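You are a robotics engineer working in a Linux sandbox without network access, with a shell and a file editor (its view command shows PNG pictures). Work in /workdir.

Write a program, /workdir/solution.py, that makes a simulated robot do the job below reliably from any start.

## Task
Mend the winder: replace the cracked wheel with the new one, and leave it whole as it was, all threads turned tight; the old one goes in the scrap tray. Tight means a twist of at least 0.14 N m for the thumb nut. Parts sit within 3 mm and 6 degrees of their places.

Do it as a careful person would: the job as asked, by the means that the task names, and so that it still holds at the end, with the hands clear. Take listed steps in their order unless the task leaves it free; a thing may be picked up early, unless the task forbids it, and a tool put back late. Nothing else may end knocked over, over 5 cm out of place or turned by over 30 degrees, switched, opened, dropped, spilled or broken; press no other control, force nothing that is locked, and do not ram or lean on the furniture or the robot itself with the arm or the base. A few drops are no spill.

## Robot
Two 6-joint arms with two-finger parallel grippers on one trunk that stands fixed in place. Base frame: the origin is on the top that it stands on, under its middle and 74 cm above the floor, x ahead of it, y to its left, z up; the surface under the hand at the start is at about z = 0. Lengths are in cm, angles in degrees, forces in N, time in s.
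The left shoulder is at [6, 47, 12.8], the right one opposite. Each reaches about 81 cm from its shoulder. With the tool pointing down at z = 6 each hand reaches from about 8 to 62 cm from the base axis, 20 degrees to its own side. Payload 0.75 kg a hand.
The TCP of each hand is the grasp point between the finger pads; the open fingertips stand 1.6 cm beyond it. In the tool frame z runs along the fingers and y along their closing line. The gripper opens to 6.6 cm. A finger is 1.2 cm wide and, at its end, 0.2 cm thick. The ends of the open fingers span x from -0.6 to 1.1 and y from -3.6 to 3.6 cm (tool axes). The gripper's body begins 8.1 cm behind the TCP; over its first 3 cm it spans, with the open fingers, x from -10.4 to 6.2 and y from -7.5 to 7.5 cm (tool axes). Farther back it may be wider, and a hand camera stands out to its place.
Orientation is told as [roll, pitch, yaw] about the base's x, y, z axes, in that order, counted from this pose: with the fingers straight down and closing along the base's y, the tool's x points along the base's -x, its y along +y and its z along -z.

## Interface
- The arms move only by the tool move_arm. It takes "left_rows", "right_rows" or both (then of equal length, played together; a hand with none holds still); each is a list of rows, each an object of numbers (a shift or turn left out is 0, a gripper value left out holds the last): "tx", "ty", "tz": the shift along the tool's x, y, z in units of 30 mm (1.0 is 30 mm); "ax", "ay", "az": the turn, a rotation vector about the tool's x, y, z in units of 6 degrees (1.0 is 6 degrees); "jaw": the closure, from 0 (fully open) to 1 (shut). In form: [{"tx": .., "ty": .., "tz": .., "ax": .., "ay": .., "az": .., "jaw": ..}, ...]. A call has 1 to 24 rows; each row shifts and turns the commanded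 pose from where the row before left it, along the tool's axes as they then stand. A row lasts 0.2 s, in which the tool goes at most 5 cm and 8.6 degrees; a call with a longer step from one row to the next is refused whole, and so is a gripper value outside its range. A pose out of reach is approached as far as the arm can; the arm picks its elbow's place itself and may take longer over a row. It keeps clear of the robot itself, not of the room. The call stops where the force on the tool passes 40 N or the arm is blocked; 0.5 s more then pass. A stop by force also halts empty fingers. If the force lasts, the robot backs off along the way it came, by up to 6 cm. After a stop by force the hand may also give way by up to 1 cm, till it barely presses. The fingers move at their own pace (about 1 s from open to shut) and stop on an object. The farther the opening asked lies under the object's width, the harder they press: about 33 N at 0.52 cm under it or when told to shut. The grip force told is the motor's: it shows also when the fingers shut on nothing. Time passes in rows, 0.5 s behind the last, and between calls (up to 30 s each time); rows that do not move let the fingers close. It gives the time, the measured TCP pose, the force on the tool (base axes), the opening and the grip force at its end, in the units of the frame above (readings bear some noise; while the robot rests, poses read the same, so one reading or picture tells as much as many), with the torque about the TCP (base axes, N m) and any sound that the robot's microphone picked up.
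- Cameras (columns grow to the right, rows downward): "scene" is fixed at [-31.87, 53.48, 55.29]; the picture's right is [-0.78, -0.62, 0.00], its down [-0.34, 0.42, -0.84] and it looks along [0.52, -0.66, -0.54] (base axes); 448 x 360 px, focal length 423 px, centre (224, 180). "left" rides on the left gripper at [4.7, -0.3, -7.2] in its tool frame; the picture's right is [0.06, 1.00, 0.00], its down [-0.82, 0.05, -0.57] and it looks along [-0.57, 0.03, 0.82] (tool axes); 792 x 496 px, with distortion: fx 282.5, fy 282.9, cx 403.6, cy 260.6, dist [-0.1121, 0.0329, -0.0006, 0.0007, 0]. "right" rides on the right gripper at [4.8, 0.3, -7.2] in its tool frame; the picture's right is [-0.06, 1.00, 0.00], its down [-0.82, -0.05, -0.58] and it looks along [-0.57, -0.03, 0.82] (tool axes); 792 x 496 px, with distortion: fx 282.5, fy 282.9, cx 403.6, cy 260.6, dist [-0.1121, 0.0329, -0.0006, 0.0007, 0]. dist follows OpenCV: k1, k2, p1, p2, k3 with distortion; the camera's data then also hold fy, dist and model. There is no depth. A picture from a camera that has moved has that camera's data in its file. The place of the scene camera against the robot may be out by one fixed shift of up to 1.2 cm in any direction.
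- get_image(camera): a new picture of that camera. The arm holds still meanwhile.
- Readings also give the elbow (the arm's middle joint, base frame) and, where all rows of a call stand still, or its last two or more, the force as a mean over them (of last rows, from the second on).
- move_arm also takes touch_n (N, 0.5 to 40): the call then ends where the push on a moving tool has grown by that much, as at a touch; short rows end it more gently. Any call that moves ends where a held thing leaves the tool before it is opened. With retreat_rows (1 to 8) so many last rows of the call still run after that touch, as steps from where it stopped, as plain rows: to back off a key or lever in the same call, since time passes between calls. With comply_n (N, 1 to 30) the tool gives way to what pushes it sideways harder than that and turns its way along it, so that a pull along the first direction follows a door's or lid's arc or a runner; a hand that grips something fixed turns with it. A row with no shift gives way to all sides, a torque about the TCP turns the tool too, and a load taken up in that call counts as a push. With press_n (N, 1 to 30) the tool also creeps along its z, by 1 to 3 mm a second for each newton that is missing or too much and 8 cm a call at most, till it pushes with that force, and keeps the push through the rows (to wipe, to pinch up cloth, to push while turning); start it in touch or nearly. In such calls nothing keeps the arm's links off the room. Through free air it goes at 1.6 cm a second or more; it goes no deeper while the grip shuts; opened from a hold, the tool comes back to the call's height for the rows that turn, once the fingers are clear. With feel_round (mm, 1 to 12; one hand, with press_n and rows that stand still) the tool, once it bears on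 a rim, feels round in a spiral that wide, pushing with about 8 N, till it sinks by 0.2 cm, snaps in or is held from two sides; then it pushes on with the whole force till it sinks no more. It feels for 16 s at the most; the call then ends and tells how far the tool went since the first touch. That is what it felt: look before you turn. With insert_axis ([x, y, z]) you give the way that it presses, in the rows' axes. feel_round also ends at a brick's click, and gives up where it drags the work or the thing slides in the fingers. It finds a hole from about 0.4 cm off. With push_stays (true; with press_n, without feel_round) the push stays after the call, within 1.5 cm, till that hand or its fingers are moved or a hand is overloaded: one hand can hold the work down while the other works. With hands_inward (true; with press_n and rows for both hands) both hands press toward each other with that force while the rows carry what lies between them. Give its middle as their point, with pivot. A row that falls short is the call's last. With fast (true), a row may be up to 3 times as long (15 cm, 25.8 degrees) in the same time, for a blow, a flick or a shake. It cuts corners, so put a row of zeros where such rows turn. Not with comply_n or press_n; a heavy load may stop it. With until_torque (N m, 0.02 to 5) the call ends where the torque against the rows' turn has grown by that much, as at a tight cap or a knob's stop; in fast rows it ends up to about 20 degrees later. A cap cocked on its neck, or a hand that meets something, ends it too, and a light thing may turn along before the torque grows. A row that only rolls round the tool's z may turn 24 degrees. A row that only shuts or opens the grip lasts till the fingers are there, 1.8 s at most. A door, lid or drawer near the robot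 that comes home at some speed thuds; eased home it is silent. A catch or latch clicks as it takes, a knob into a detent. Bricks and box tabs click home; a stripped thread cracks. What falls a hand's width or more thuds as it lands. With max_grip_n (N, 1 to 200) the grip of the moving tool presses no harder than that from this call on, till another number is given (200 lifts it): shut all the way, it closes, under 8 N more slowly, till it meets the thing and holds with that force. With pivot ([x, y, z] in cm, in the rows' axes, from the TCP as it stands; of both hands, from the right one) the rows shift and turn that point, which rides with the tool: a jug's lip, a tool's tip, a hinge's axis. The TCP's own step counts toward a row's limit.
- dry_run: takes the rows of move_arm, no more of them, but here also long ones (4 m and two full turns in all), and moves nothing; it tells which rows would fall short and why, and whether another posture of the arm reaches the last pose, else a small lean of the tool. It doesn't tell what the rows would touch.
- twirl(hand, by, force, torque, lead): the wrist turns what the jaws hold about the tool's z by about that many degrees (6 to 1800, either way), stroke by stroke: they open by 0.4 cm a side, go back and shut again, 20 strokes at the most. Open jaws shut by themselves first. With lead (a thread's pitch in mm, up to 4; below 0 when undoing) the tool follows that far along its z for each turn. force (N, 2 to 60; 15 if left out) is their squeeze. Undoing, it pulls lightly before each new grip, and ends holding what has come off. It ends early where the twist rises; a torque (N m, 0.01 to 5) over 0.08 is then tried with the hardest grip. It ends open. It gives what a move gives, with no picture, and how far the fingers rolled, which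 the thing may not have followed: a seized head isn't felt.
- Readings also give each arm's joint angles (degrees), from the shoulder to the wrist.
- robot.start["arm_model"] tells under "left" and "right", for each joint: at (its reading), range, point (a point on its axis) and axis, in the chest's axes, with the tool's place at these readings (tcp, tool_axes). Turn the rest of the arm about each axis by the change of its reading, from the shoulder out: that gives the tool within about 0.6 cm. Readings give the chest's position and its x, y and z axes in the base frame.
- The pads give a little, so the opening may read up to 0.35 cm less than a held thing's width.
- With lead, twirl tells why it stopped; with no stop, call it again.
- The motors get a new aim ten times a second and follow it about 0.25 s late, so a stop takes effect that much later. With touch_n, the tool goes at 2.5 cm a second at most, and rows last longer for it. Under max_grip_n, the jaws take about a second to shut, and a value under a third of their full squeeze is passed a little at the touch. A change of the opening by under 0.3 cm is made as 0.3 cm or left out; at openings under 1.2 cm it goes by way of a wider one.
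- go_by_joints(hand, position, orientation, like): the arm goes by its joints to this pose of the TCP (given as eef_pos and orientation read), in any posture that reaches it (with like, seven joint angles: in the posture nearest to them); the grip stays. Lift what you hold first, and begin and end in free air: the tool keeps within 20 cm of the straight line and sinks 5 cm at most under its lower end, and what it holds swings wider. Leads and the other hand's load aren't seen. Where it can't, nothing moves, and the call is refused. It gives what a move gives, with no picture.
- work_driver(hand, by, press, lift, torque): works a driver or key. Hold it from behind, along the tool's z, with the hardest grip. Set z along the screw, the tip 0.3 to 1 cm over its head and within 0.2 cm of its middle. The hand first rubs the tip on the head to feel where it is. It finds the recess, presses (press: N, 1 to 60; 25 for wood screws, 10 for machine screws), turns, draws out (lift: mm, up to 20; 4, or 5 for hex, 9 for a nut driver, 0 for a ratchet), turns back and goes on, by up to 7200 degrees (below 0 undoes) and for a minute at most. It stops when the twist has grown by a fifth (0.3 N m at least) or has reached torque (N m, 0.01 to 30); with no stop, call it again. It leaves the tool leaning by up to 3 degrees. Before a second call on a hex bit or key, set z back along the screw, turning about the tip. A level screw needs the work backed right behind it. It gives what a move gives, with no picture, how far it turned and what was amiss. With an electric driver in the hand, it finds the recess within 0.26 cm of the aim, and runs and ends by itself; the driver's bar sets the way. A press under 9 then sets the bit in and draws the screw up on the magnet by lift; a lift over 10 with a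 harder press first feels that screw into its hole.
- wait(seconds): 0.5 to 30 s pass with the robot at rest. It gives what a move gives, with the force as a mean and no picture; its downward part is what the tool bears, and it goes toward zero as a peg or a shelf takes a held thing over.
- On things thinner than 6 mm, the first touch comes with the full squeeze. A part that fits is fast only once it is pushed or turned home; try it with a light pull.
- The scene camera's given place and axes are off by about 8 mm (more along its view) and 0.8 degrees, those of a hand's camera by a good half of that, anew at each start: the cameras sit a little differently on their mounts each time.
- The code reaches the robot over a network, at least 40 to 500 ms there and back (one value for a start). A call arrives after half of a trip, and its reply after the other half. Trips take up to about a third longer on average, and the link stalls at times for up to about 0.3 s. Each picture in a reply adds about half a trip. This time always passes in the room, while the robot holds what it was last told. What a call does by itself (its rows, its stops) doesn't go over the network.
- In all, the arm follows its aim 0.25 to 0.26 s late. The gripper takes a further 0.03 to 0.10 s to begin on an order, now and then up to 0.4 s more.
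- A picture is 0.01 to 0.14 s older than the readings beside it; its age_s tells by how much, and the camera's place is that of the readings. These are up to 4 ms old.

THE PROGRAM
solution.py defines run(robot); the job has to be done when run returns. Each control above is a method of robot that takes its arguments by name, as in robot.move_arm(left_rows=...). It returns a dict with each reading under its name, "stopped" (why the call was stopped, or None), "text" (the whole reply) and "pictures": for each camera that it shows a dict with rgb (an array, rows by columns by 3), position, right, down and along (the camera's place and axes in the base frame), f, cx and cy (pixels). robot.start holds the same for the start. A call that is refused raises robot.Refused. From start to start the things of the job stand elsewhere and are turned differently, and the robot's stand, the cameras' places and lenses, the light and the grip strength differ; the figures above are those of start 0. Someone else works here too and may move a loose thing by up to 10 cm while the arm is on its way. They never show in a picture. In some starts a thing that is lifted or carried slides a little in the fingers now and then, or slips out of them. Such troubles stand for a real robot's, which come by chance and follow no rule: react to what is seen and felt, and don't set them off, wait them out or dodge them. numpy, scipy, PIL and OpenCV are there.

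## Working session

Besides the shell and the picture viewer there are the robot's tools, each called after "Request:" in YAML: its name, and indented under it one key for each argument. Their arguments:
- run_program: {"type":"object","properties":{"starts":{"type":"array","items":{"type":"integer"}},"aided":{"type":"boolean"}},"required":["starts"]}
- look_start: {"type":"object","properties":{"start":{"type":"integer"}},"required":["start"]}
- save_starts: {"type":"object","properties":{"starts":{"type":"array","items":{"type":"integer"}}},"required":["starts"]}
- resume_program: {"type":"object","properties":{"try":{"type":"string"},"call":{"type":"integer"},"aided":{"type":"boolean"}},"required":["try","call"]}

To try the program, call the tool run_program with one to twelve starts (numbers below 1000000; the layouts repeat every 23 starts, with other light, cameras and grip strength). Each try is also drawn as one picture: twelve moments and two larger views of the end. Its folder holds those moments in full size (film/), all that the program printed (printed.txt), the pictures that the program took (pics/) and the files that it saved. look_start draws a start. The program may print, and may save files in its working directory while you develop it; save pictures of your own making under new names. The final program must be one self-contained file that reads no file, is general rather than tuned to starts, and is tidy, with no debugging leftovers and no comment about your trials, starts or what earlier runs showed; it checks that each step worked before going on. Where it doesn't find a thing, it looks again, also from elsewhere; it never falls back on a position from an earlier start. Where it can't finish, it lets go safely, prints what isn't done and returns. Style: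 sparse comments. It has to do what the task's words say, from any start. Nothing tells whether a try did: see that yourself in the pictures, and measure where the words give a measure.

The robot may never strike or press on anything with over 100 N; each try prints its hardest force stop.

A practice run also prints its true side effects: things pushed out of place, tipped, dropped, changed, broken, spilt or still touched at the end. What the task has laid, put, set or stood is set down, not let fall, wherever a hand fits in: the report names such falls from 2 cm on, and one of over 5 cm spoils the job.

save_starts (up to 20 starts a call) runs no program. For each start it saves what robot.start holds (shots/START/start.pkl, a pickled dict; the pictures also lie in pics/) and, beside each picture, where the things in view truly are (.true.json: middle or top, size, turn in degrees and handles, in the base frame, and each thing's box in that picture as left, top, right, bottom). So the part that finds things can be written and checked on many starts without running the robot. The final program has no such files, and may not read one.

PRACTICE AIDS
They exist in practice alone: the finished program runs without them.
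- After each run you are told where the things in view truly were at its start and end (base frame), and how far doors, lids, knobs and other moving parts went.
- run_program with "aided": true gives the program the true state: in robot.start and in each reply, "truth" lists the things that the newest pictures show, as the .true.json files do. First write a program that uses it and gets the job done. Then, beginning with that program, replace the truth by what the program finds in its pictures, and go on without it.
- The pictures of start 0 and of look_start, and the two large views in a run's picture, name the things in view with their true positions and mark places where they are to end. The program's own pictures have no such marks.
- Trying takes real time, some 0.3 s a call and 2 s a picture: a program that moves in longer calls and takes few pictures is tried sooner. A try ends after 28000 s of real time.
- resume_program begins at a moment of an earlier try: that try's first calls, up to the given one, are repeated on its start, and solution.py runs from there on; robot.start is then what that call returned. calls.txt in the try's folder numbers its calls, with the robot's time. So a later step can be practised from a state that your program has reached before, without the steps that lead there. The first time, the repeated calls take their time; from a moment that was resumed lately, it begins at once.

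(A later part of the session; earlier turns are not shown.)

View /workdir/pics/m.png

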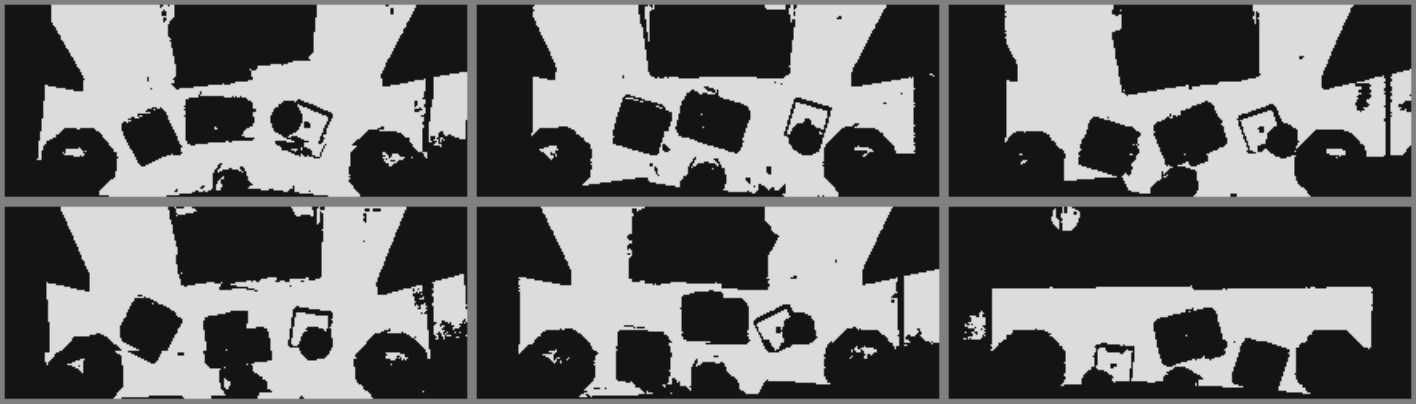

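```bash
cd /workdir && wc -l src/*.py && cat src/a_head.py src/b_edges.py src/c_shapes.py
```

```text
   60 src/a_head.py
  280 src/b_edges.py
   96 src/c_shapes.py
  184 src/d_arm.py
  138 src/e_site.py
  127 src/f_plan.py
   84 src/g_eyes.py
  432 src/h_job.py
 1401 total
"""Replace the bobbin winder's cracked wheel, guided by the hand cameras."""
import copy

import cv2
import numpy as np
from scipy.spatial.transform import Rotation

rad, deg, norm, inv = np.radians, np.degrees, np.linalg.norm, np.linalg.inv
DOWN = np.diag([-1.0, 1.0, -1.0])
UP = np.array([0.0, 0.0, 1.0])


def rot(v):
    return Rotation.from_rotvec(v).as_matrix()


def rvec(R):
    return Rotation.from_matrix(R).as_rotvec()


def pose(R=np.eye(3), p=(0, 0, 0)):
    T = np.eye(4)
    T[:3, :3], T[:3, 3] = R, p
    return T


def flat(x=0.0, y=0.0, z=0.0, yaw=0.0):
    return pose(rot(UP * rad(yaw)), (x, y, z))


def yaw_of(T):
    return deg(np.arctan2(T[1, 0], T[0, 0]))


def tilt_of(T):
    return deg(np.arccos(np.clip(T[2, 2], -1, 1)))


def wrap(angle, period=360):
    return (angle + period / 2) % period - period / 2


def apply(T, X):
    return np.asarray(X, float) @ T[:3, :3].T + T[:3, 3]


def diff(A, B):
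    return np.r_[B[:3, 3] - A[:3, 3], rvec(B[:3, :3] @ A[:3, :3].T)]


def nudge(T, d):
    return pose(rot(d[3:]) @ T[:3, :3], T[:3, 3] + d[:3])


def shifted(T, d):
    return pose(T[:3, :3], T[:3, 3] + d)


def raised(T, height):
    return shifted(T, UP * height)


# ---------------------------------------------------------------- edge models

# Expected change of log colour on crossing an edge outward; ANY takes either sign.
ANY = (0.0, 0.0, 0.0)
GREEN = (0.9, -0.9, 0.0)
YELLOW = (-0.7, 0.0, 0.7)
RED = (-0.8, 0.8, 0.0)
DARK = (0.33, 0.33, 0.33)
LIGHT = (-0.33, -0.33, -0.33)


def circle(r, x=0.0, y=0.0, n=40):
    a = (np.arange(n) + 0.5) * 2 * np.pi / n
    out = np.c_[np.cos(a), np.sin(a)]
    return out * r + (x, y), out


def segment(a, b, n):
    a, b = np.array(a, float), np.array(b, float)
    d = (b - a) / norm(b - a)
    return a + np.outer((np.arange(n) + 0.5) / n, b - a), np.tile([d[1], -d[0]], (n, 1))


def rectangle(x0, x1, y0, y1, r=0.0, counts=(20, 20)):
    parts = [segment((x0 + r, y0), (x1 - r, y0), counts[0]), segment((x1, y0 + r), (x1, y1 - r), counts[1]),
             segment((x1 - r, y1), (x0 + r, y1), counts[0]), segment((x0, y1 - r), (x0, y0 + r), counts[1])]
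    if r:
        pts, out = circle(r, n=16)
        parts.append((pts + np.where(out > 0, (x1 - r, y1 - r), (x0 + r, y0 + r)), out))
    return np.vstack([p[0] for p in parts]), np.vstack([p[1] for p in parts])


def arc(outline, keep):
    return outline[0][keep(outline[1])], outline[1][keep(outline[1])]


class Shape:
    """Sampled edges of a rigid thing, and the simple solids with which it hides edges."""

    def __init__(self, *stack):
        self.P, self.out, self.along, self.colour = (np.zeros((0, 3)) for _ in range(4))
        self.side = np.zeros(0)
        self.cylinders, self.boxes = [], []
        for shape, z in stack:
            self.add(shape.P + UP * z, shape.out, shape.along, shape.colour, shape.side)
            self.boxes += [np.add(box, UP * z) for box in shape.boxes]
            self.cylinders += [np.add(cylinder, (0, 0, 0, z, z)) for cylinder in shape.cylinders]

    def add(self, P, out, along, colour, side=0):
        self.P, self.side = np.vstack([self.P, P]), np.r_[self.side, np.broadcast_to(side, len(P))]
        self.out = np.vstack([self.out, np.broadcast_to(out, P.shape)])
        self.along = np.vstack([self.along, np.broadcast_to(along, P.shape)])
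        self.colour = np.vstack([self.colour, np.broadcast_to(colour, P.shape)])

    def line(self, a, b, n, out, colour):
        self.add(np.linspace(a, b, n), out, np.subtract(b, a) / norm(np.subtract(b, a)), colour)

    def edge(self, outline, z, colour=ANY, side=0):
        """side 1 or -1 keeps the edge only where its outward wall faces the camera, or faces away."""
        pts, out = outline
        out = np.c_[out, np.zeros(len(out))]
        self.add(np.c_[pts, np.full(len(pts), z)], out, np.cross(UP, out), colour, side)

    def silhouette(self, outline, z0, z1, colour=ANY):
        self.edge(outline, z0, colour, 1)
        self.edge(outline, z1, colour, -1)

    def hides(self, eye, X):
        """Which points X are hidden from eye; both in the shape's frame."""
        d = eye - X
        length = norm(d, axis=1)
        d = d / length[:, None]
        d = np.where(abs(d) < 1e-9, 1e-9, d)
        hidden = np.zeros(len(X), bool)
        for lo, hi in self.boxes:
            a, b = (lo - X) / d, (hi - X) / d
            enter, leave = np.minimum(a, b).max(1), np.maximum(a, b).min(1)
            hidden |= np.minimum(leave, length) > np.maximum(enter, 0.25)
        for x, y, r, z0, z1 in self.cylinders:
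            q = X[:, :2] - (x, y)
            a, b = (d[:, :2] ** 2).sum(1), (q * d[:, :2]).sum(1)
            root = b * b - a * ((q * q).sum(1) - r * r)
            s = np.sqrt(np.maximum(root, 0))
            u, v = (z0 - X[:, 2]) / d[:, 2], (z1 - X[:, 2]) / d[:, 2]
            enter, leave = np.maximum((-b - s) / a, np.minimum(u, v)), np.minimum((-b + s) / a, np.maximum(u, v))
            hidden |= (root > 0) & (np.minimum(leave, length) > np.maximum(enter, 0.25))
        return hidden


class View:
    """One picture, with the camera's pose C in the frame that its things are placed in."""

    def __init__(self, pic, C=None):
        self.rgb = np.ascontiguousarray(pic['rgb'])
        self.img = cv2.GaussianBlur(self.rgb.astype(np.float32), (0, 0), 0.7)
        self.height, self.width = self.rgb.shape[:2]
        self.f = np.array([pic['f'], pic.get('fy', pic['f'])], float)
        self.centre = np.array([pic['cx'], pic['cy']], float)
        self.dist = np.array(pic.get('dist', np.zeros(5)), float)
        given = pose(Rotation.from_matrix(np.c_[pic['right'], pic['down'], pic['along']]).as_matrix(), pic['position'])
        self.C = given if C is None else C
        self.mask = np.zeros((self.height, self.width), np.uint8)

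    def project(self, X):
        Y = (X - self.C[:3, 3]) @ self.C[:3, :3]
        depth = np.maximum(Y[..., 2], 0.2)
        x, y = np.clip(Y[..., 0] / depth, -2.5, 2.5), np.clip(Y[..., 1] / depth, -2.5, 2.5)
        k1, k2, p1, p2, k3 = self.dist
        r = x * x + y * y
        s = 1 + r * (k1 + r * (k2 + r * k3))
        uv = np.stack([x * s + 2 * p1 * x * y + p2 * (r + 2 * x * x), y * s + p1 * (r + 2 * y * y) + 2 * p2 * x * y], -1)
        return uv * self.f + self.centre

    def sample(self, image, uv, border=cv2.BORDER_REPLICATE):
        uv = uv.astype(np.float32)
        return cv2.remap(image, uv[..., 0], uv[..., 1], cv2.INTER_LINEAR, borderMode=border)

    def clear(self, uv, margin=3):
        ok = ((uv >= margin) & (uv < (self.width - 1 - margin, self.height - 1 - margin))).all(-1)
        ij = np.where(ok[..., None], uv, 0).round().astype(int)
        return ok & (self.mask[ij[..., 1], ij[..., 0]] == 0)

    def tints(self):
        """Chroma, which shadows hardly change, and the sharpness of the changes in brightness."""
        log = np.log(cv2.GaussianBlur(self.img, (0, 0), 1.5) + 5)
        slopes = [cv2.Sobel(log.mean(2), -1, *d, scale=1 / 8) for d in ((0, 1), (1, 0))]
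        return log[..., :2] - log[..., 1:], np.hypot(*slopes)

    def visible(self, shape, T, others=()):
        eye = apply(inv(T), self.C[:3, 3])
        facing = ((eye - shape.P) * shape.out).sum(1)
        ok = (shape.side * facing >= 0) & ~shape.hides(eye, shape.P)
        X = apply(T, shape.P)
        for other, U in others:
            Ui = inv(U)
            ok &= ~other.hides(apply(Ui, self.C[:3, 3]), apply(Ui, X))
        return np.flatnonzero(ok & self.clear(self.project(X)))

    def normals(self, shape, T, index):
        P = shape.P[index]
        uv = self.project(apply(T, P))
        t = self.project(apply(T, P + 0.02 * shape.along[index])) - uv
        o = self.project(apply(T, P + 0.02 * shape.out[index])) - uv
        n = np.c_[t[:, 1], -t[:, 0]] / (norm(t, axis=1)[:, None] + 1e-9)
        return uv, n * np.where((n * o).sum(1) < 0, -1, 1)[:, None]

    def profiles(self, uv, n, colour, reach):
        """Edge strength and colour slope along each normal, at whole pixels from -reach to reach."""
        steps = np.arange(-reach - 3, reach + 4)
        line = uv[:, None] + n[:, None] * steps[None, :, None]
        t = np.c_[-n[:, 1], n[:, 0]][:, None]
        prof = sum(self.sample(self.img, line + k * t) for k in (-1.5, 0, 1.5)) / 3
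        slope = (prof[:, 4:-2] - prof[:, 2:-4]) / 2
        level = (prof[:, :-6] + prof[:, 1:-5] + prof[:, 5:-1] + prof[:, 6:]) / 4 + 10
        g = slope / level
        signed = (g * colour[:, None]).sum(2)
        strength = np.where(colour.any(1)[:, None], signed, norm(g, axis=2) * 0.58)
        return np.maximum(strength, 0), slope

    def find_edges(self, uv, n, colour, reach):
        """Offset of the likeliest edge along each normal, and a weight from 0 to 1."""
        strength, slope = self.profiles(uv, n, colour, reach + 1)
        steps = np.arange(-reach, reach + 1)
        mid = strength[:, 1:-1]
        peak = (mid >= strength[:, :-2]) & (mid >= strength[:, 2:])
        score = peak * mid / (mid + 0.06) * np.exp(-(steps / (reach + 0.5)) ** 2)
        k, rows = score.argmax(1) + 1, np.arange(len(uv))
        a, b, c = ((slope[rows, k + j] * slope[rows, k]).sum(1) for j in (-1, 0, 1))
        fine = np.clip((c - a) / (2 * np.maximum(2 * b - a - c, 1e-6)), -0.8, 0.8)
        weight = np.clip((strength[rows, k] - 0.012) / 0.035, 0, 1) * (score.max(1) > 0)
        return k - reach - 1 + fine, weight


class Fit:
    """A fitted pose T; support is the share of visible edge samples that found their edge."""

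    def __init__(self, T, support=0.0, count=0, cov=np.eye(6)):
        self.T, self.support, self.count, self.cov = T, support, count, cov
        self.merit = support * count


def swivel(lever):
    """Turns a small motion about a point at lever from a pose into the motion of that pose."""
    A = np.eye(6)
    A[:3, 3:] = np.cross(lever, np.eye(3)).T
    return A


def spread(shift, turn, lever=(0, 0, 0)):
    """Covariance of a pose that may be shifted (cm), and turned (degrees) about a point at lever from it."""
    A = swivel(lever) * np.r_[np.broadcast_to(shift, 3), rad(np.broadcast_to(turn, 3))]
    return A @ A.T


def fit_shape(view, shape, T, cov, others=(), reaches=(8, 5, 3, 2, 2), anchor=None):
    """Fit the shape's pose to the picture's edges, from T on; cov is how far it may lie from anchor."""
    anchor, prior = T if anchor is None else anchor, inv(cov)
    for reach in reaches:
        index = view.visible(shape, T, others)
        if len(index) < 8:
            return Fit(T)
        uv, n = view.normals(shape, T, index)
        offset, weight = view.find_edges(uv, n, shape.colour[index], reach)
        P, goal = shape.P[index], uv + n * offset[:, None]

        def misses(U):
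            return ((view.project(apply(U, P)) - goal) * n).sum(1)

        J = np.stack([(misses(nudge(T, e * 1e-4)) - misses(T)) / 1e-4 for e in np.eye(6)], 1)
        for scale in (0.6, 0.4, 0.3):
            r = misses(T)
            w = 0.5 * weight / (1 + (r / (scale * reach)) ** 2) ** 2 / max(1, reach / 3) ** 2
            H = J.T @ (J * w[:, None]) + prior
            T = nudge(T, -np.linalg.solve(H, J.T @ (w * r) + prior @ diff(anchor, T)))
    good = weight * (abs(misses(T)) < 1.1)
    return Fit(T, good.mean(), good.sum(), inv(H))


def best_fit(view, shape, guesses, cov, others=(), jitter=0.3):
    """The best fit from several guesses, tried again from around itself in case it has caught a wrong edge."""
    fits = [(fit_shape(view, shape, T, cov, others, reaches), T)
            for T in guesses for reaches in ((12, 9, 6, 4, 3, 2), (5, 4, 3, 2))]
    best, anchor = max(fits, key=lambda f: f[0].merit)
    for _ in range(2):
        around = [shifted(best.T, d * jitter) for d in np.r_[np.eye(3), -np.eye(3), np.zeros((1, 3))]]
        again = max((fit_shape(view, shape, T, cov, others, anchor=anchor) for T in around), key=lambda f: f.merit)
        best, gain = max(best, again, key=lambda f: f.merit), again.merit - best.merit
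        if gain < 0.05 * best.merit:
            break
    return best


def candidates(view, shape, centre, radius, yaws, cell, count):
    """Likeliest level poses of the shape near centre, from edge maps of the picture laid flat at each edge's height."""
    middle = np.r_[(shape.P.min(0) + shape.P.max(0))[:2] / 2, 0]
    P = shape.P - middle
    half, pad = int(radius / cell), int(norm(P[:, :2], axis=1).max() / cell) + 2
    steps = np.arange(-half - pad, half + pad + 1) * cell
    grid = np.stack(np.meshgrid(centre[0] + steps, centre[1] + steps, [centre[2]], indexing='ij'), -1)[:, :, 0]
    pixels = cell * view.f[0] / (view.C[2, 3] - centre[2])
    picture = np.log(cv2.GaussianBlur(view.img, (0, 0), 0.3 * pixels) + 10)
    slopes, maps = {}, {}

    def edge_map(level, direction, colour):
        if level not in slopes:
            uv = view.project(grid + UP * level * cell)
            laid = view.sample(picture, uv)
            seen = cv2.erode(view.clear(uv).astype(np.uint8), np.ones((3, 3), np.uint8))[..., None]
            slopes[level] = [cv2.Sobel(laid, -1, *d, scale=1 / 4) * seen for d in ((0, 1), (1, 0))]
        if (level, direction, colour) not in maps:
            c, s = np.float32([np.cos(direction * np.pi / 8), np.sin(direction * np.pi / 8)])
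            gx, gy = slopes[level]
            across, along = c * gx + s * gy, c * gy - s * gx
            if any(colour):
                across, along = across @ np.float32(colour), along @ np.float32(colour)
            else:
                across, along = norm(across, axis=2) * 0.58, norm(along, axis=2) * 0.58
            strength = np.maximum(across - abs(along) - 0.02, 0)
            maps[level, direction, colour] = cv2.blur(cv2.dilate(strength / (strength + 0.1), np.ones((2, 2))), (2, 2), anchor=(0, 0))
        return maps[level, direction, colour]

    size, found = 2 * half + 1, []
    for yaw in yaws:
        R = rot(UP * rad(yaw))
        cells, out = (P @ R.T / cell).round().astype(int), shape.out @ R.T
        directions = (np.arctan2(out[:, 1], out[:, 0]) * 8 / np.pi).round().astype(int) % 16
        score = np.zeros((size, size), np.float32)
        for (i, j, level), direction, colour in zip(cells + (pad, pad, 0), directions, shape.colour):
            score += edge_map(level, direction, tuple(colour))[i:i + size, j:j + size]
        for _ in range(count):
            i, j = np.unravel_index(score.argmax(), score.shape)
            found.append((score[i, j], pose(R, grid[i + pad, j + pad] - R @ middle)))
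            score[max(i - 4, 0):i + 5, max(j - 4, 0):j + 5] = 0
    best = []
    for _, T in sorted(found, key=lambda f: -f[0]):
        if len(best) < count and all(norm(apply(T, P[::9]) - apply(U, P[::9]), axis=1).max() > 4 * cell for U in best):
            best.append(T)
    return best


# ---------------------------------------------------------------- the things

AXLE_TOP = 7.7


def finger_shape(opening):
    S = Shape()
    for s in (-1, 1):
        for a, b, out, n in (((-0.08, -0.006, 1.607), (0.62, -0.006, 1.607), (0, 0, 1), 5),
                             ((-0.273, 0.016, 1.35), (-2.351, 0.599, -4.3), (-1, 0, 0), 30),
                             ((0.866, 0.3, 1.3), (1.453, 1.655, -1.7), (0, 1, 0), 16),
                             ((2.354, 1.1, -4.327), (2.51, 2.6, -4.327), (1, 0, 1), 12)):
            a, b = (np.add(p, (0, opening / 2, 0)) * (1, s, 1) for p in (a, b))
            S.line(a, b, n, np.multiply(out, (1, s, 1)), DARK)
    return S


def mask_fingers(view, tool, opening):
    blade = [(-0.4, -0.03, 1.7), (0.8, -0.03, 1.7), (0.8, 0.25, 1.7), (-0.4, 0.25, 1.7), (-2.7, 0.6, -5),
             (2.1, 0.6, -4), (2.1, 2.9, -4), (-2.7, 3, -5)]
    knuckle = [(2.4, 0.5, -4.2), (2.6, 4.2, -4.2), (3.1, 0.5, -5), (3.1, 4.2, -5), (-2, 0.7, -6), (-2, 4.2, -6), (2.5, 4.2, -6)]
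    for s in (-1, 1):
        for hull in (blade, knuckle):
            X = np.add(hull, (0, opening / 2, 0)) * (1, s, 1)
            X = (X[:, None] + X[None]).reshape(-1, 3) / 2
            cv2.fillConvexPoly(view.mask, cv2.convexHull(view.project(apply(tool, X)).astype(np.int32)), 1)
    view.mask = cv2.dilate(view.mask, np.ones((5, 5), np.uint8))


def base_shape():
    """The winder without its loose parts; the origin is under the axle and x points to the spool pin's end."""
    S = Shape()
    S.silhouette(rectangle(-6.48, 12.48, -6.58, 6.58, 1.43, (36, 26)), 0, 1.38, GREEN)
    S.edge(rectangle(3.9, 10.5, -5.95, -4.85, 0, (14, 3)), 1.49, YELLOW)
    S.edge(circle(1.3, 10.2, 3.8, 20), 1.49, RED)
    S.edge(circle(0.8, 10, -2.8, 12), 2.99, ANY, -1)
    S.edge(circle(1.03, 5.45, 0, 16), 4.33, ANY, -1)
    S.edge(circle(1.08, n=20), 1.75, YELLOW)
    S.edge(circle(0.295, n=10), AXLE_TOP, LIGHT)
    for y in (-5.41, 5.41):
        S.edge(circle(0.148, 0, y, 8), 5.16, LIGHT)
        S.edge(circle(0.78, 0, y, 12), 3.6)
        S.cylinders += [(0, y, 0.75, 1.4, 3.55), (0, y, 0.3, 3.5, 4.9)]
    S.cylinders += [(0, 0, 0.5, 1.8, 7.4), (5.45, 0, 1, 1, 4.2), (10.2, 3.8, 0.25, 1.4, 6.5), (10, -2.8, 0.8, 1.4, 2.85)]
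    return S


def wheel_shape(tyre):
    S = Shape()
    S.silhouette(circle(4.2, n=60), 0.4, 1.02, tyre)
    S.edge(circle(3.7, n=60), 1.28, LIGHT)
    S.edge(circle(3.3, n=40), 1.28, DARK)
    S.edge(circle(1.36, n=24), 3.48)
    S.edge(circle(0.535, n=16), 3.48, DARK)
    S.cylinders += [(0, 0, 4.1, 0.2, 0.8), (0, 0, 1.36, 0, 3.4)]
    return S


def bridge_shape():
    S = Shape()
    S.silhouette(rectangle(-2.1, 2.1, -6.4, 6.4, 0, (8, 24)), 0.1, 1.03)
    S.edge(circle(1.5, n=32), 1.03)
    for s in (-1, 1):
        S.edge(circle(0.385, 0, 5.41 * s, 10), 1.03, DARK)
        S.boxes += [np.sort([(-2.05, 1.5 * s, 0), (2.05, 6.35 * s, 0.95)], 0), np.sort([(1.5 * s, -1.5, 0), (2.05 * s, 1.5, 0.95)], 0)]
    return S


def crank_shape():
    S = Shape()
    S.edge(arc(circle(1.3, n=32), lambda out: abs(out[:, 1]) > 0.45), 1.04)
    S.edge(circle(0.528, n=16), 1.04, DARK)
    S.edge(arc(circle(1.48, 3.59, 0, 32), lambda out: out[:, 0] > -0.9), 0.96)
    S.edge(segment((-4.6, -0.565), (-1.4, -0.565), 10), 0.95)
    S.edge(segment((-1.4, 0.565), (-4.6, 0.565), 10), 0.95)
    S.edge(circle(0.6, -5.34, 0, 12), 3.72, ANY, -1)
    S.boxes += [np.array([(-6, -0.5, 0.1), (3, 0.5, 0.8)])]
    S.cylinders += [(0, 0, 1.25, 0, 0.9), (3.6, 0, 1.43, 0, 0.9), (-5.4, 0, 0.7, 0.7, 3.6)]
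    return S


def nut_shape():
    S = Shape()
    S.edge(circle(1.308, n=36), 1.5)
    S.edge(circle(1.37, n=28), 0.15, ANY, 1)
    S.edge(circle(0.43, n=18), 1.5)
    S.cylinders += [(0, 0, 1.3, 0, 1.45)]
    return S


def tray_shape():
    S = Shape()
    S.silhouette(rectangle(-6.5, 6.5, -6.5, 6.5, 1.0, (20, 20)), 0, 2.6, RED)
    return S
```

```bash
cd /workdir && cat src/d_arm.py src/e_site.py
```

```text
# ---------------------------------------------------------------- the arms

JOINTS = [0, 1, 3, 4, 5, 6]
SLACK = rad([0.27, 0.72, 0.42, 0.2, 0.22, 0.35])
SWING_LIMIT = rad(76.0)
WRIST = (0, 0, -20)
OPEN = 6.6
LEAST_ROOM = 4.0
FINGERTIPS = np.array([(x, y, 1.6) for x in (-1, 1) for y in (-4, 0, 4)])
ROW = ('tx', 'ty', 'tz', 'ax', 'ay', 'az')


class Arm:
    """One arm. T is the true tool pose: the readings, corrected by joint offsets that the camera measures."""

    def __init__(self, robot, side):
        self.robot, self.side, self.sign = robot, side, 1 if side == 'left' else -1
        model, chest = robot.start['arm_model'][side], np.array(robot.start['chest position'])
        self.q = self.zero = rad(model['at'])[JOINTS]
        self.limits = rad(model['range'])[JOINTS]
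        self.points = np.array(model['point'])[JOINTS] + chest
        self.axes = np.array(model['axis'])[JOINTS]
        self.axes /= norm(self.axes, axis=1)[:, None]
        self.home = pose(Rotation.from_matrix(np.array(model['tool_axes']).T).as_matrix(), model['tcp'] + chest)
        right, along = np.array([0.06 * self.sign, 0.9982, 0]), np.array([-0.574, 0.0345 * self.sign, 0.818])
        self.mount = pose(Rotation.from_matrix(np.c_[right, np.cross(along, right), along]).as_matrix(),
                          (4.745, -0.28 * self.sign, -7.175))
        self.offset = np.zeros(6)
        self.held, self.hold = None, None
        self.room = LEAST_ROOM
        self.read(robot.start)
        self.aim = self.q.copy()

    def chain(self, q):
        """Tool pose and Jacobian at joint angles q."""
        G, axes, points = np.eye(4), [], []
        for axis, point, R in zip(self.axes, self.points, rot(self.axes * (q - self.zero)[:, None])):
            axes.append(G[:3, :3] @ axis)
            points.append(apply(G, point))
            G = G @ pose(R, point - R @ point)
        T, axes = G @ self.home, np.array(axes)
        return T, np.r_[np.cross(axes, T[:3, 3] - np.array(points)).T, axes.T]

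    def solve(self, T, q):
        for _ in range(40):
            F, J = self.chain(q)
            step = np.linalg.solve(J, diff(F, T))
            q = q + step * min(1, 0.4 / max(abs(step).max(), 1e-9))
            if abs(step).max() < 1e-4:
                break
        return q

    def read(self, reply):
        side = self.side
        turn = Rotation.from_euler('xyz', reply[side + '_orientation'], degrees=True).as_matrix()
        self.q = self.solve(pose(turn @ DOWN, reply[side + '_eef_pos']), rad(reply[side + '_joint angles'])[JOINTS])
        self.force, self.torque = np.array(reply[side + '_ft_force']), np.array(reply[side + '_wrist_torque'])
        self.opening, self.squeeze = reply[side + '_opening'], reply[side + '_grip_force']
        self.reply = reply

    @property
    def T(self):
        return self.chain(self.q + self.offset)[0]

    def hull(self):
        return self.held.hull(self.hold) if self.held else FINGERTIPS

    def load(self):
        return [(self.held.shape, self.T @ self.hold)] if self.held else []

    def swing(self, T):
        wrist = apply(T, WRIST) - self.points[1]
        return np.arctan2(-self.sign * wrist[1], wrist[0])

    def stretch(self, T):
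        return norm(apply(T, WRIST) - self.points[1])

    def reaches(self, T, margin):
        """Whether the tool can be at T with a margin (degrees), the upper arm leaning outward by room at most."""
        swing = self.swing(T)
        roll = wrap(deg(swing) + self.sign * yaw_of(T @ pose(DOWN)))
        if not 19 < self.stretch(T) < 59 or swing - self.offset[0] > SWING_LIMIT - rad(margin) or abs(roll) > 160:
            return False
        q = self.solve(T, np.r_[swing, rad([0, 80, 0, 100, roll])])
        inside = (abs(q - self.offset - self.limits.mean(1)) < np.diff(self.limits)[:, 0] / 2 - rad(3)).all()
        outward = -30 * np.sin(q[1]) * np.sin(q[0])
        return inside and q[4] > rad(15) and abs(q[3]) < rad(80) and outward < self.room + 1 - 0.7 * margin

    def route(self, start, goal, step):
        """Poses on a straight line from start to goal, rolling the way that the wrist allows."""
        ends = []
        for T in (start, goal):
            tilt = np.cross(T[:3, 2], UP)
            tilt *= np.arccos(min(1, -T[2, 2])) / max(norm(tilt), 1e-9)
            middle = -self.sign * deg(self.swing(T))
            yaw = middle + wrap(yaw_of(pose(rot(-tilt) @ T[:3, :3] @ DOWN)) - middle)
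            ends.append(np.r_[T[:3, 3], tilt, rad(yaw)])
        d = ends[1] - ends[0]
        n = int(max(1, np.ceil(norm(d[:3]) / step), np.ceil(deg(norm(d[3:])) / 7)))
        return [pose(rot(v[3:6]) @ rot(UP * v[6]) @ DOWN, v[:3]) for v in np.linspace(ends[0], ends[1], n + 1)[1:]]

    def rows(self, aims):
        rows, last = [], self.chain(self.aim)[0]
        for aim in aims:
            T = self.chain(aim)[0]
            step = inv(last) @ T
            rows.append(dict(zip(ROW, map(float, np.r_[step[:3, 3] / 3, deg(rvec(step[:3, :3])) / 6]))))
            last = T
        return rows

    def send(self, rows, **options):
        self.read(self.robot.move_arm(**{self.side + '_rows': rows}, **options))
        return bool(self.reply['stopped']) or 'out of reach' in self.reply['text']

    def follow(self, poses, free=True, **options):
        """Go through true poses, leading each joint by its frictional slack. False if the move was cut short."""
        q, aims, lead = self.q, [self.aim], np.zeros(6)
        for T in poses:
            before, q = q, self.solve(T, q + self.offset) - self.offset
            lead = np.clip(lead + (q - before) / rad(0.12), -1, 1)
            aim = q + lead * SLACK
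            d = diff(self.chain(aims[-1])[0], self.chain(aim)[0])
            n = 1 + int(max(norm(d[:3]) / 4.7, deg(norm(d[3:])) / 8.3))
            aims += list(np.linspace(aims[-1], aim, n + 1)[1:])
        aims = aims[1:]
        for k in range(0, len(aims), 24):
            if self.send(self.rows(aims[k:k + 24]), **options):
                self.aim = self.q.copy()
                return False
            self.aim = aims[k:k + 24][-1]
        if free:
            lag = self.aim - self.q
            miss = np.where(abs(lead) == 1, lag - lead * SLACK, lag - np.clip(lag, -SLACK, SLACK))
            self.aim = self.aim - 0.5 * miss - 0.5 * (miss - np.clip(miss, -rad(0.4), rad(0.4)))
        return True

    def move(self, T, step=3.0, **options):
        return self.follow(self.route(self.T, T, step), **options)

    def lift(self, height, step=1.0, **options):
        return self.move(raised(self.T, height), step, **options)

    def roll(self, angle, **options):
        """Turn the wrist alone, counter-clockwise seen from above."""
        n = int(np.ceil(abs(angle) / 23))
        stopped = self.send([dict(az=-angle / n / 6)] * n, **options)
        self.aim[5] = self.q[5] if stopped else self.aim[5] + self.sign * rad(angle)
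        return not stopped

    def settle(self, T, within=0.07, tries=6, point=(0, 0, 0)):
        for _ in range(tries):
            e = apply(T, point) - apply(self.T, point)
            if norm(e * (1, 1, 0.5)) < within and deg(norm(diff(self.T, T)[3:])) < 1:
                return True
            self.move(T)
        return False

    def jaws(self, opening, newtons=200):
        self.send([dict(jaw=float(np.clip(1 - opening / OPEN, 0, 1)))], max_grip_n=newtons)

    def look(self):
        view = View(self.robot.get_image(camera=self.side)['pictures'][self.side], self.T @ self.mount)
        mask_fingers(view, self.T, self.opening)
        view.arm, view.q = self, self.q
        return view

    def camera(self, q):
        return self.chain(q + self.offset)[0] @ self.mount

    def calibrate(self, pic):
        """Find the camera's true mount from the outline of the fingers."""
        view, shape, cov = View(pic, self.mount), finger_shape(self.opening), spread(0.6, 0.6, self.mount[:3, 3])
        guesses = [pose(p=self.mount[:3, :3] @ (a, b, c)) for a in (-0.4, 0.4) for b in (-0.4, 0.4) for c in (-1, 0, 1)]
        best = max((fit_shape(view, shape, T, cov, (), (24, 16, 10, 6, 4, 2, 2), np.eye(4)) for T in guesses), key=lambda f: f.count)
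        if best.support > 0.6:
            self.mount = inv(best.T) @ self.mount
        return best.support > 0.6


def hand(point, yaw, lean=0.0, side=0.0):
    """Tool pose with the fingers down and closing across the direction yaw; the wrist leans toward yaw."""
    return pose(rot(UP * rad(yaw)) @ rot((0, rad(lean), 0)) @ rot((rad(side), 0, 0)) @ DOWN, point)


# ---------------------------------------------------------------- the site

CELL = 0.5
TABLE = np.stack(np.meshgrid(np.arange(-4, 56, CELL), np.arange(-72, 72.1, CELL), [0.0], indexing='ij'), -1)[:, :, 0]
TENT = np.array([21.0, 9.65, 26.5])
BODY = np.array([(x, y, z) for x in (-10.4, 6.2) for y in (-7.5, 0, 7.5) for z in (-8.1, -12)]
                + [(x, y, 1.6) for x, y in circle(5, n=8)[0]] + [(x, y, -20) for x, y in circle(5, n=8)[0]])


class Site:
    """The winder's pose W, estimated together with both arms' joint offsets; the bare table; the leaflet."""

    def __init__(self, arms):
        self.arms, self.W, self.leaflet = arms, None, None
        self.cov = np.diag(np.r_[rad(np.tile([2, 2, 2, 3, 3, 4], 2)), 0, 0, 0] ** 2)
        self.last = {arm: arm.q for arm in arms}
        self.wood, self.bare = {}, np.zeros(TABLE.shape[:2], bool)

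    def loosen(self, shift, turn):
        self.cov[12:, 12:] += np.diag([shift, shift, rad(turn)]) ** 2

    def sensitivity(self, arm):
        H, k = np.zeros((6, 15)), 6 * self.arms.index(arm)
        H[:, k:k + 6] = swivel(arm.T[:3, 3] - self.W[:3, 3]) @ arm.chain(arm.q + arm.offset)[1]
        H[[0, 1, 5], [12, 13, 14]] = -1
        return H

    def expect(self, arm):
        """Allow for what the joints' errors may have changed by; gives how far off the winder may then appear."""
        k = 6 * self.arms.index(arm) + np.arange(6)
        self.cov[k, k] += (rad(0.08) + abs(arm.q - self.last[arm]) * (0.015, 0.015, 0.015, 0.01, 0.01, 0.002)) ** 2
        self.last[arm] = arm.q
        self.loosen(0.02, 0.05)
        H = self.sensitivity(arm)
        return 4 * H @ self.cov @ H.T + spread((0.3, 0.3, 0.1), (0.3, 0.3, 1))

    def update(self, arm, fit):
        """Kalman step from a fit of the winder in this arm's newest picture."""
        seen, noise = inv(arm.T) @ fit.T, fit.cov + spread(0.005, 0.02)
        H, miss = self.sensitivity(arm), diff(fit.T, self.W)
        if miss @ np.linalg.solve(H @ self.cov @ H.T + noise, miss) > 40:
            self.loosen(norm(miss[:2]), deg(abs(miss[5])))
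        total = np.zeros(15)
        for _ in range(3):
            H, miss = self.sensitivity(arm), diff(arm.T @ seen, self.W)
            gain = self.cov @ H.T @ inv(H @ self.cov @ H.T + noise)
            step = gain @ (miss + H @ total) - total
            total += step
            for k, each in enumerate(self.arms):
                each.offset = each.offset + step[6 * k:6 * k + 6]
            self.W = nudge(self.W, np.array([step[12], step[13], 0, 0, 0, step[14]]))
        self.cov -= gain @ H @ self.cov

    def learn_wood(self, view):
        pts, out = rectangle(-6.5, 12.5, -6.6, 6.6, 1.4)
        ring = np.vstack([pts + 2 * out, pts + 3.5 * out])
        uv = view.project(apply(self.W, np.c_[ring, np.zeros(len(ring))]))
        self.wood[view.arm] = np.median(view.sample(view.tints()[0], uv[view.clear(uv)][None])[0], 0)

    def bare_pixels(self, view):
        chroma, sharpness = view.tints()
        bare = (norm(chroma - self.wood[view.arm], axis=2) < 0.115) & (sharpness < 0.027)
        return cv2.medianBlur(bare.astype(np.uint8), 5)

    def map_table(self, view):
        uv = view.project(TABLE)
        seen = view.clear(uv) & (norm(TABLE - view.C[:3, 3], axis=2) < 1.6 * view.C[2, 3])
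        self.bare[seen] = (view.sample(cv2.erode(self.bare_pixels(view), np.ones((3, 3))), uv) > 0)[seen]

    def find_walls(self):
        """A wall may stand where the bare table ends beside each arm."""
        for arm in self.arms:
            rows = (TABLE[:, 0, 0] > 19) & (TABLE[:, 0, 0] < 34)
            outer = self.bare[rows][:, ::arm.sign][:, TABLE[0, :, 1] >= 46]
            ends = 46 + CELL * np.cumprod(outer, 1).sum(1)
            arm.room = max(LEAST_ROOM, np.median(ends[ends > 48]) - 50.5 if (ends > 48).any() else 0)

    def find_leaflet(self, views):
        """The tent-folded leaflet, if it stands beyond the winder: there the bare table ends along its front's outline."""
        along, up = np.linspace(-19, 19, 14), np.linspace(0.04, 0.4, 7)
        rings = [np.array([(x, -TENT[1] - 1.2 * d, -3.3 * min(d, 0)) for x in along]
                          + [(s * (TENT[0] + 1.2 * d), TENT[1] * (u - 1), TENT[2] * u) for s in (-1, 1) for u in up]) for d in (1.5, -0.7)]
        places = np.array([(x, y, 0) for x in np.arange(self.W[0, 3] + 16, 58) for y in np.arange(-20.0, 21)])
        masks, best = [self.bare_pixels(view) for view in views], 0.6
        for yaw in range(-114, -65, 3):
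            agree, seen = np.zeros((2, len(places), len(rings[0])))
            for view, mask in zip(views, masks):
                outside, inside = (view.project(places[:, None] + apply(flat(yaw=yaw), ring)) for ring in rings)
                clear = view.clear(outside) & view.clear(inside)
                agree += clear & (view.sample(mask, outside) > view.sample(mask, inside))
                seen += clear
            score = np.minimum(*(agree[:, k].sum(1) / (seen[:, k].sum(1) + 2) for k in (slice(14), slice(14, None))))
            score += 0.2 * agree.sum(1) / (seen.sum(1) + 2)
            if score.max() > best:
                best, self.leaflet = score.max(), flat(*places[score.argmax()], yaw)
        return best

    def clearance(self, poses):
        """The gripper's least distance from the leaflet at these tool poses."""
        if self.leaflet is None:
            return np.inf
        x, y, z = np.vstack([apply(inv(self.leaflet) @ T, BODY) for T in poses]).T
        gaps = np.array([abs(x) - TENT[0], 0.94 * (abs(y) - TENT[1] * (1 - z / TENT[2])), z - TENT[2]])
        return gaps.max(0).min()

    def off_winder(self, X):
        """Level distance of points from the winder's base."""
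        x, y, _ = apply(inv(self.W), X).T
        return np.hypot(np.maximum(abs(x - 3) - 9.5, 0), np.maximum(abs(y) - 6.6, 0))

    def aloft(self, T, hull, least=0.0):
        """T, raised till the points hull (in the tool's frame) pass over the winder and the low things on the table."""
        X = apply(T, hull)
        height = 10.2 if self.W is None else np.interp(self.off_winder(X), (2, 7), (10.2, 5.8))
        return raised(T, max(least, (height - X[:, 2]).max()))

    def headroom(self, T):
        """How far the gripper's body is above the winder and the low things on the table."""
        X = apply(T, BODY[:12])
        return (X[:, 2] - np.where(self.off_winder(X) < 1.5, 7.8, 3.3)).min()

    def parking(self, arm, radius, taken):
        """Free places on this arm's side of the table, nearest first; taken lists poses and radii to keep away from."""
        free = cv2.distanceTransform(np.pad(self.bare, 1).astype(np.uint8), cv2.DIST_L2, 5)[1:-1, 1:-1] * CELL
        for T, r in taken:
            free = np.minimum(free, norm(TABLE - T[:3, 3] * (1, 1, 0), axis=2) - r)
        x, y = TABLE[..., 0], TABLE[..., 1] * arm.sign
        cost = norm(TABLE - self.W[:3, 3], axis=2) + 6 * np.maximum(0, max(radius + 3.5, 7) - free)
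        cost[(free < radius + 1.5) | (x < 16) | (y < 10) | (y > 46) | (np.hypot(x - 6, y - 47) < 21)] = np.inf
        places = []
        while len(places) < 3 and cost.min() < np.inf:
            spot = TABLE[np.unravel_index(cost.argmin(), cost.shape)]
            cost[norm(TABLE - spot, axis=2) < 3] = np.inf
            if self.clearance([hand(spot + UP * 2, 0)]) > 3:
                places.append(flat(*spot))
        return places
```

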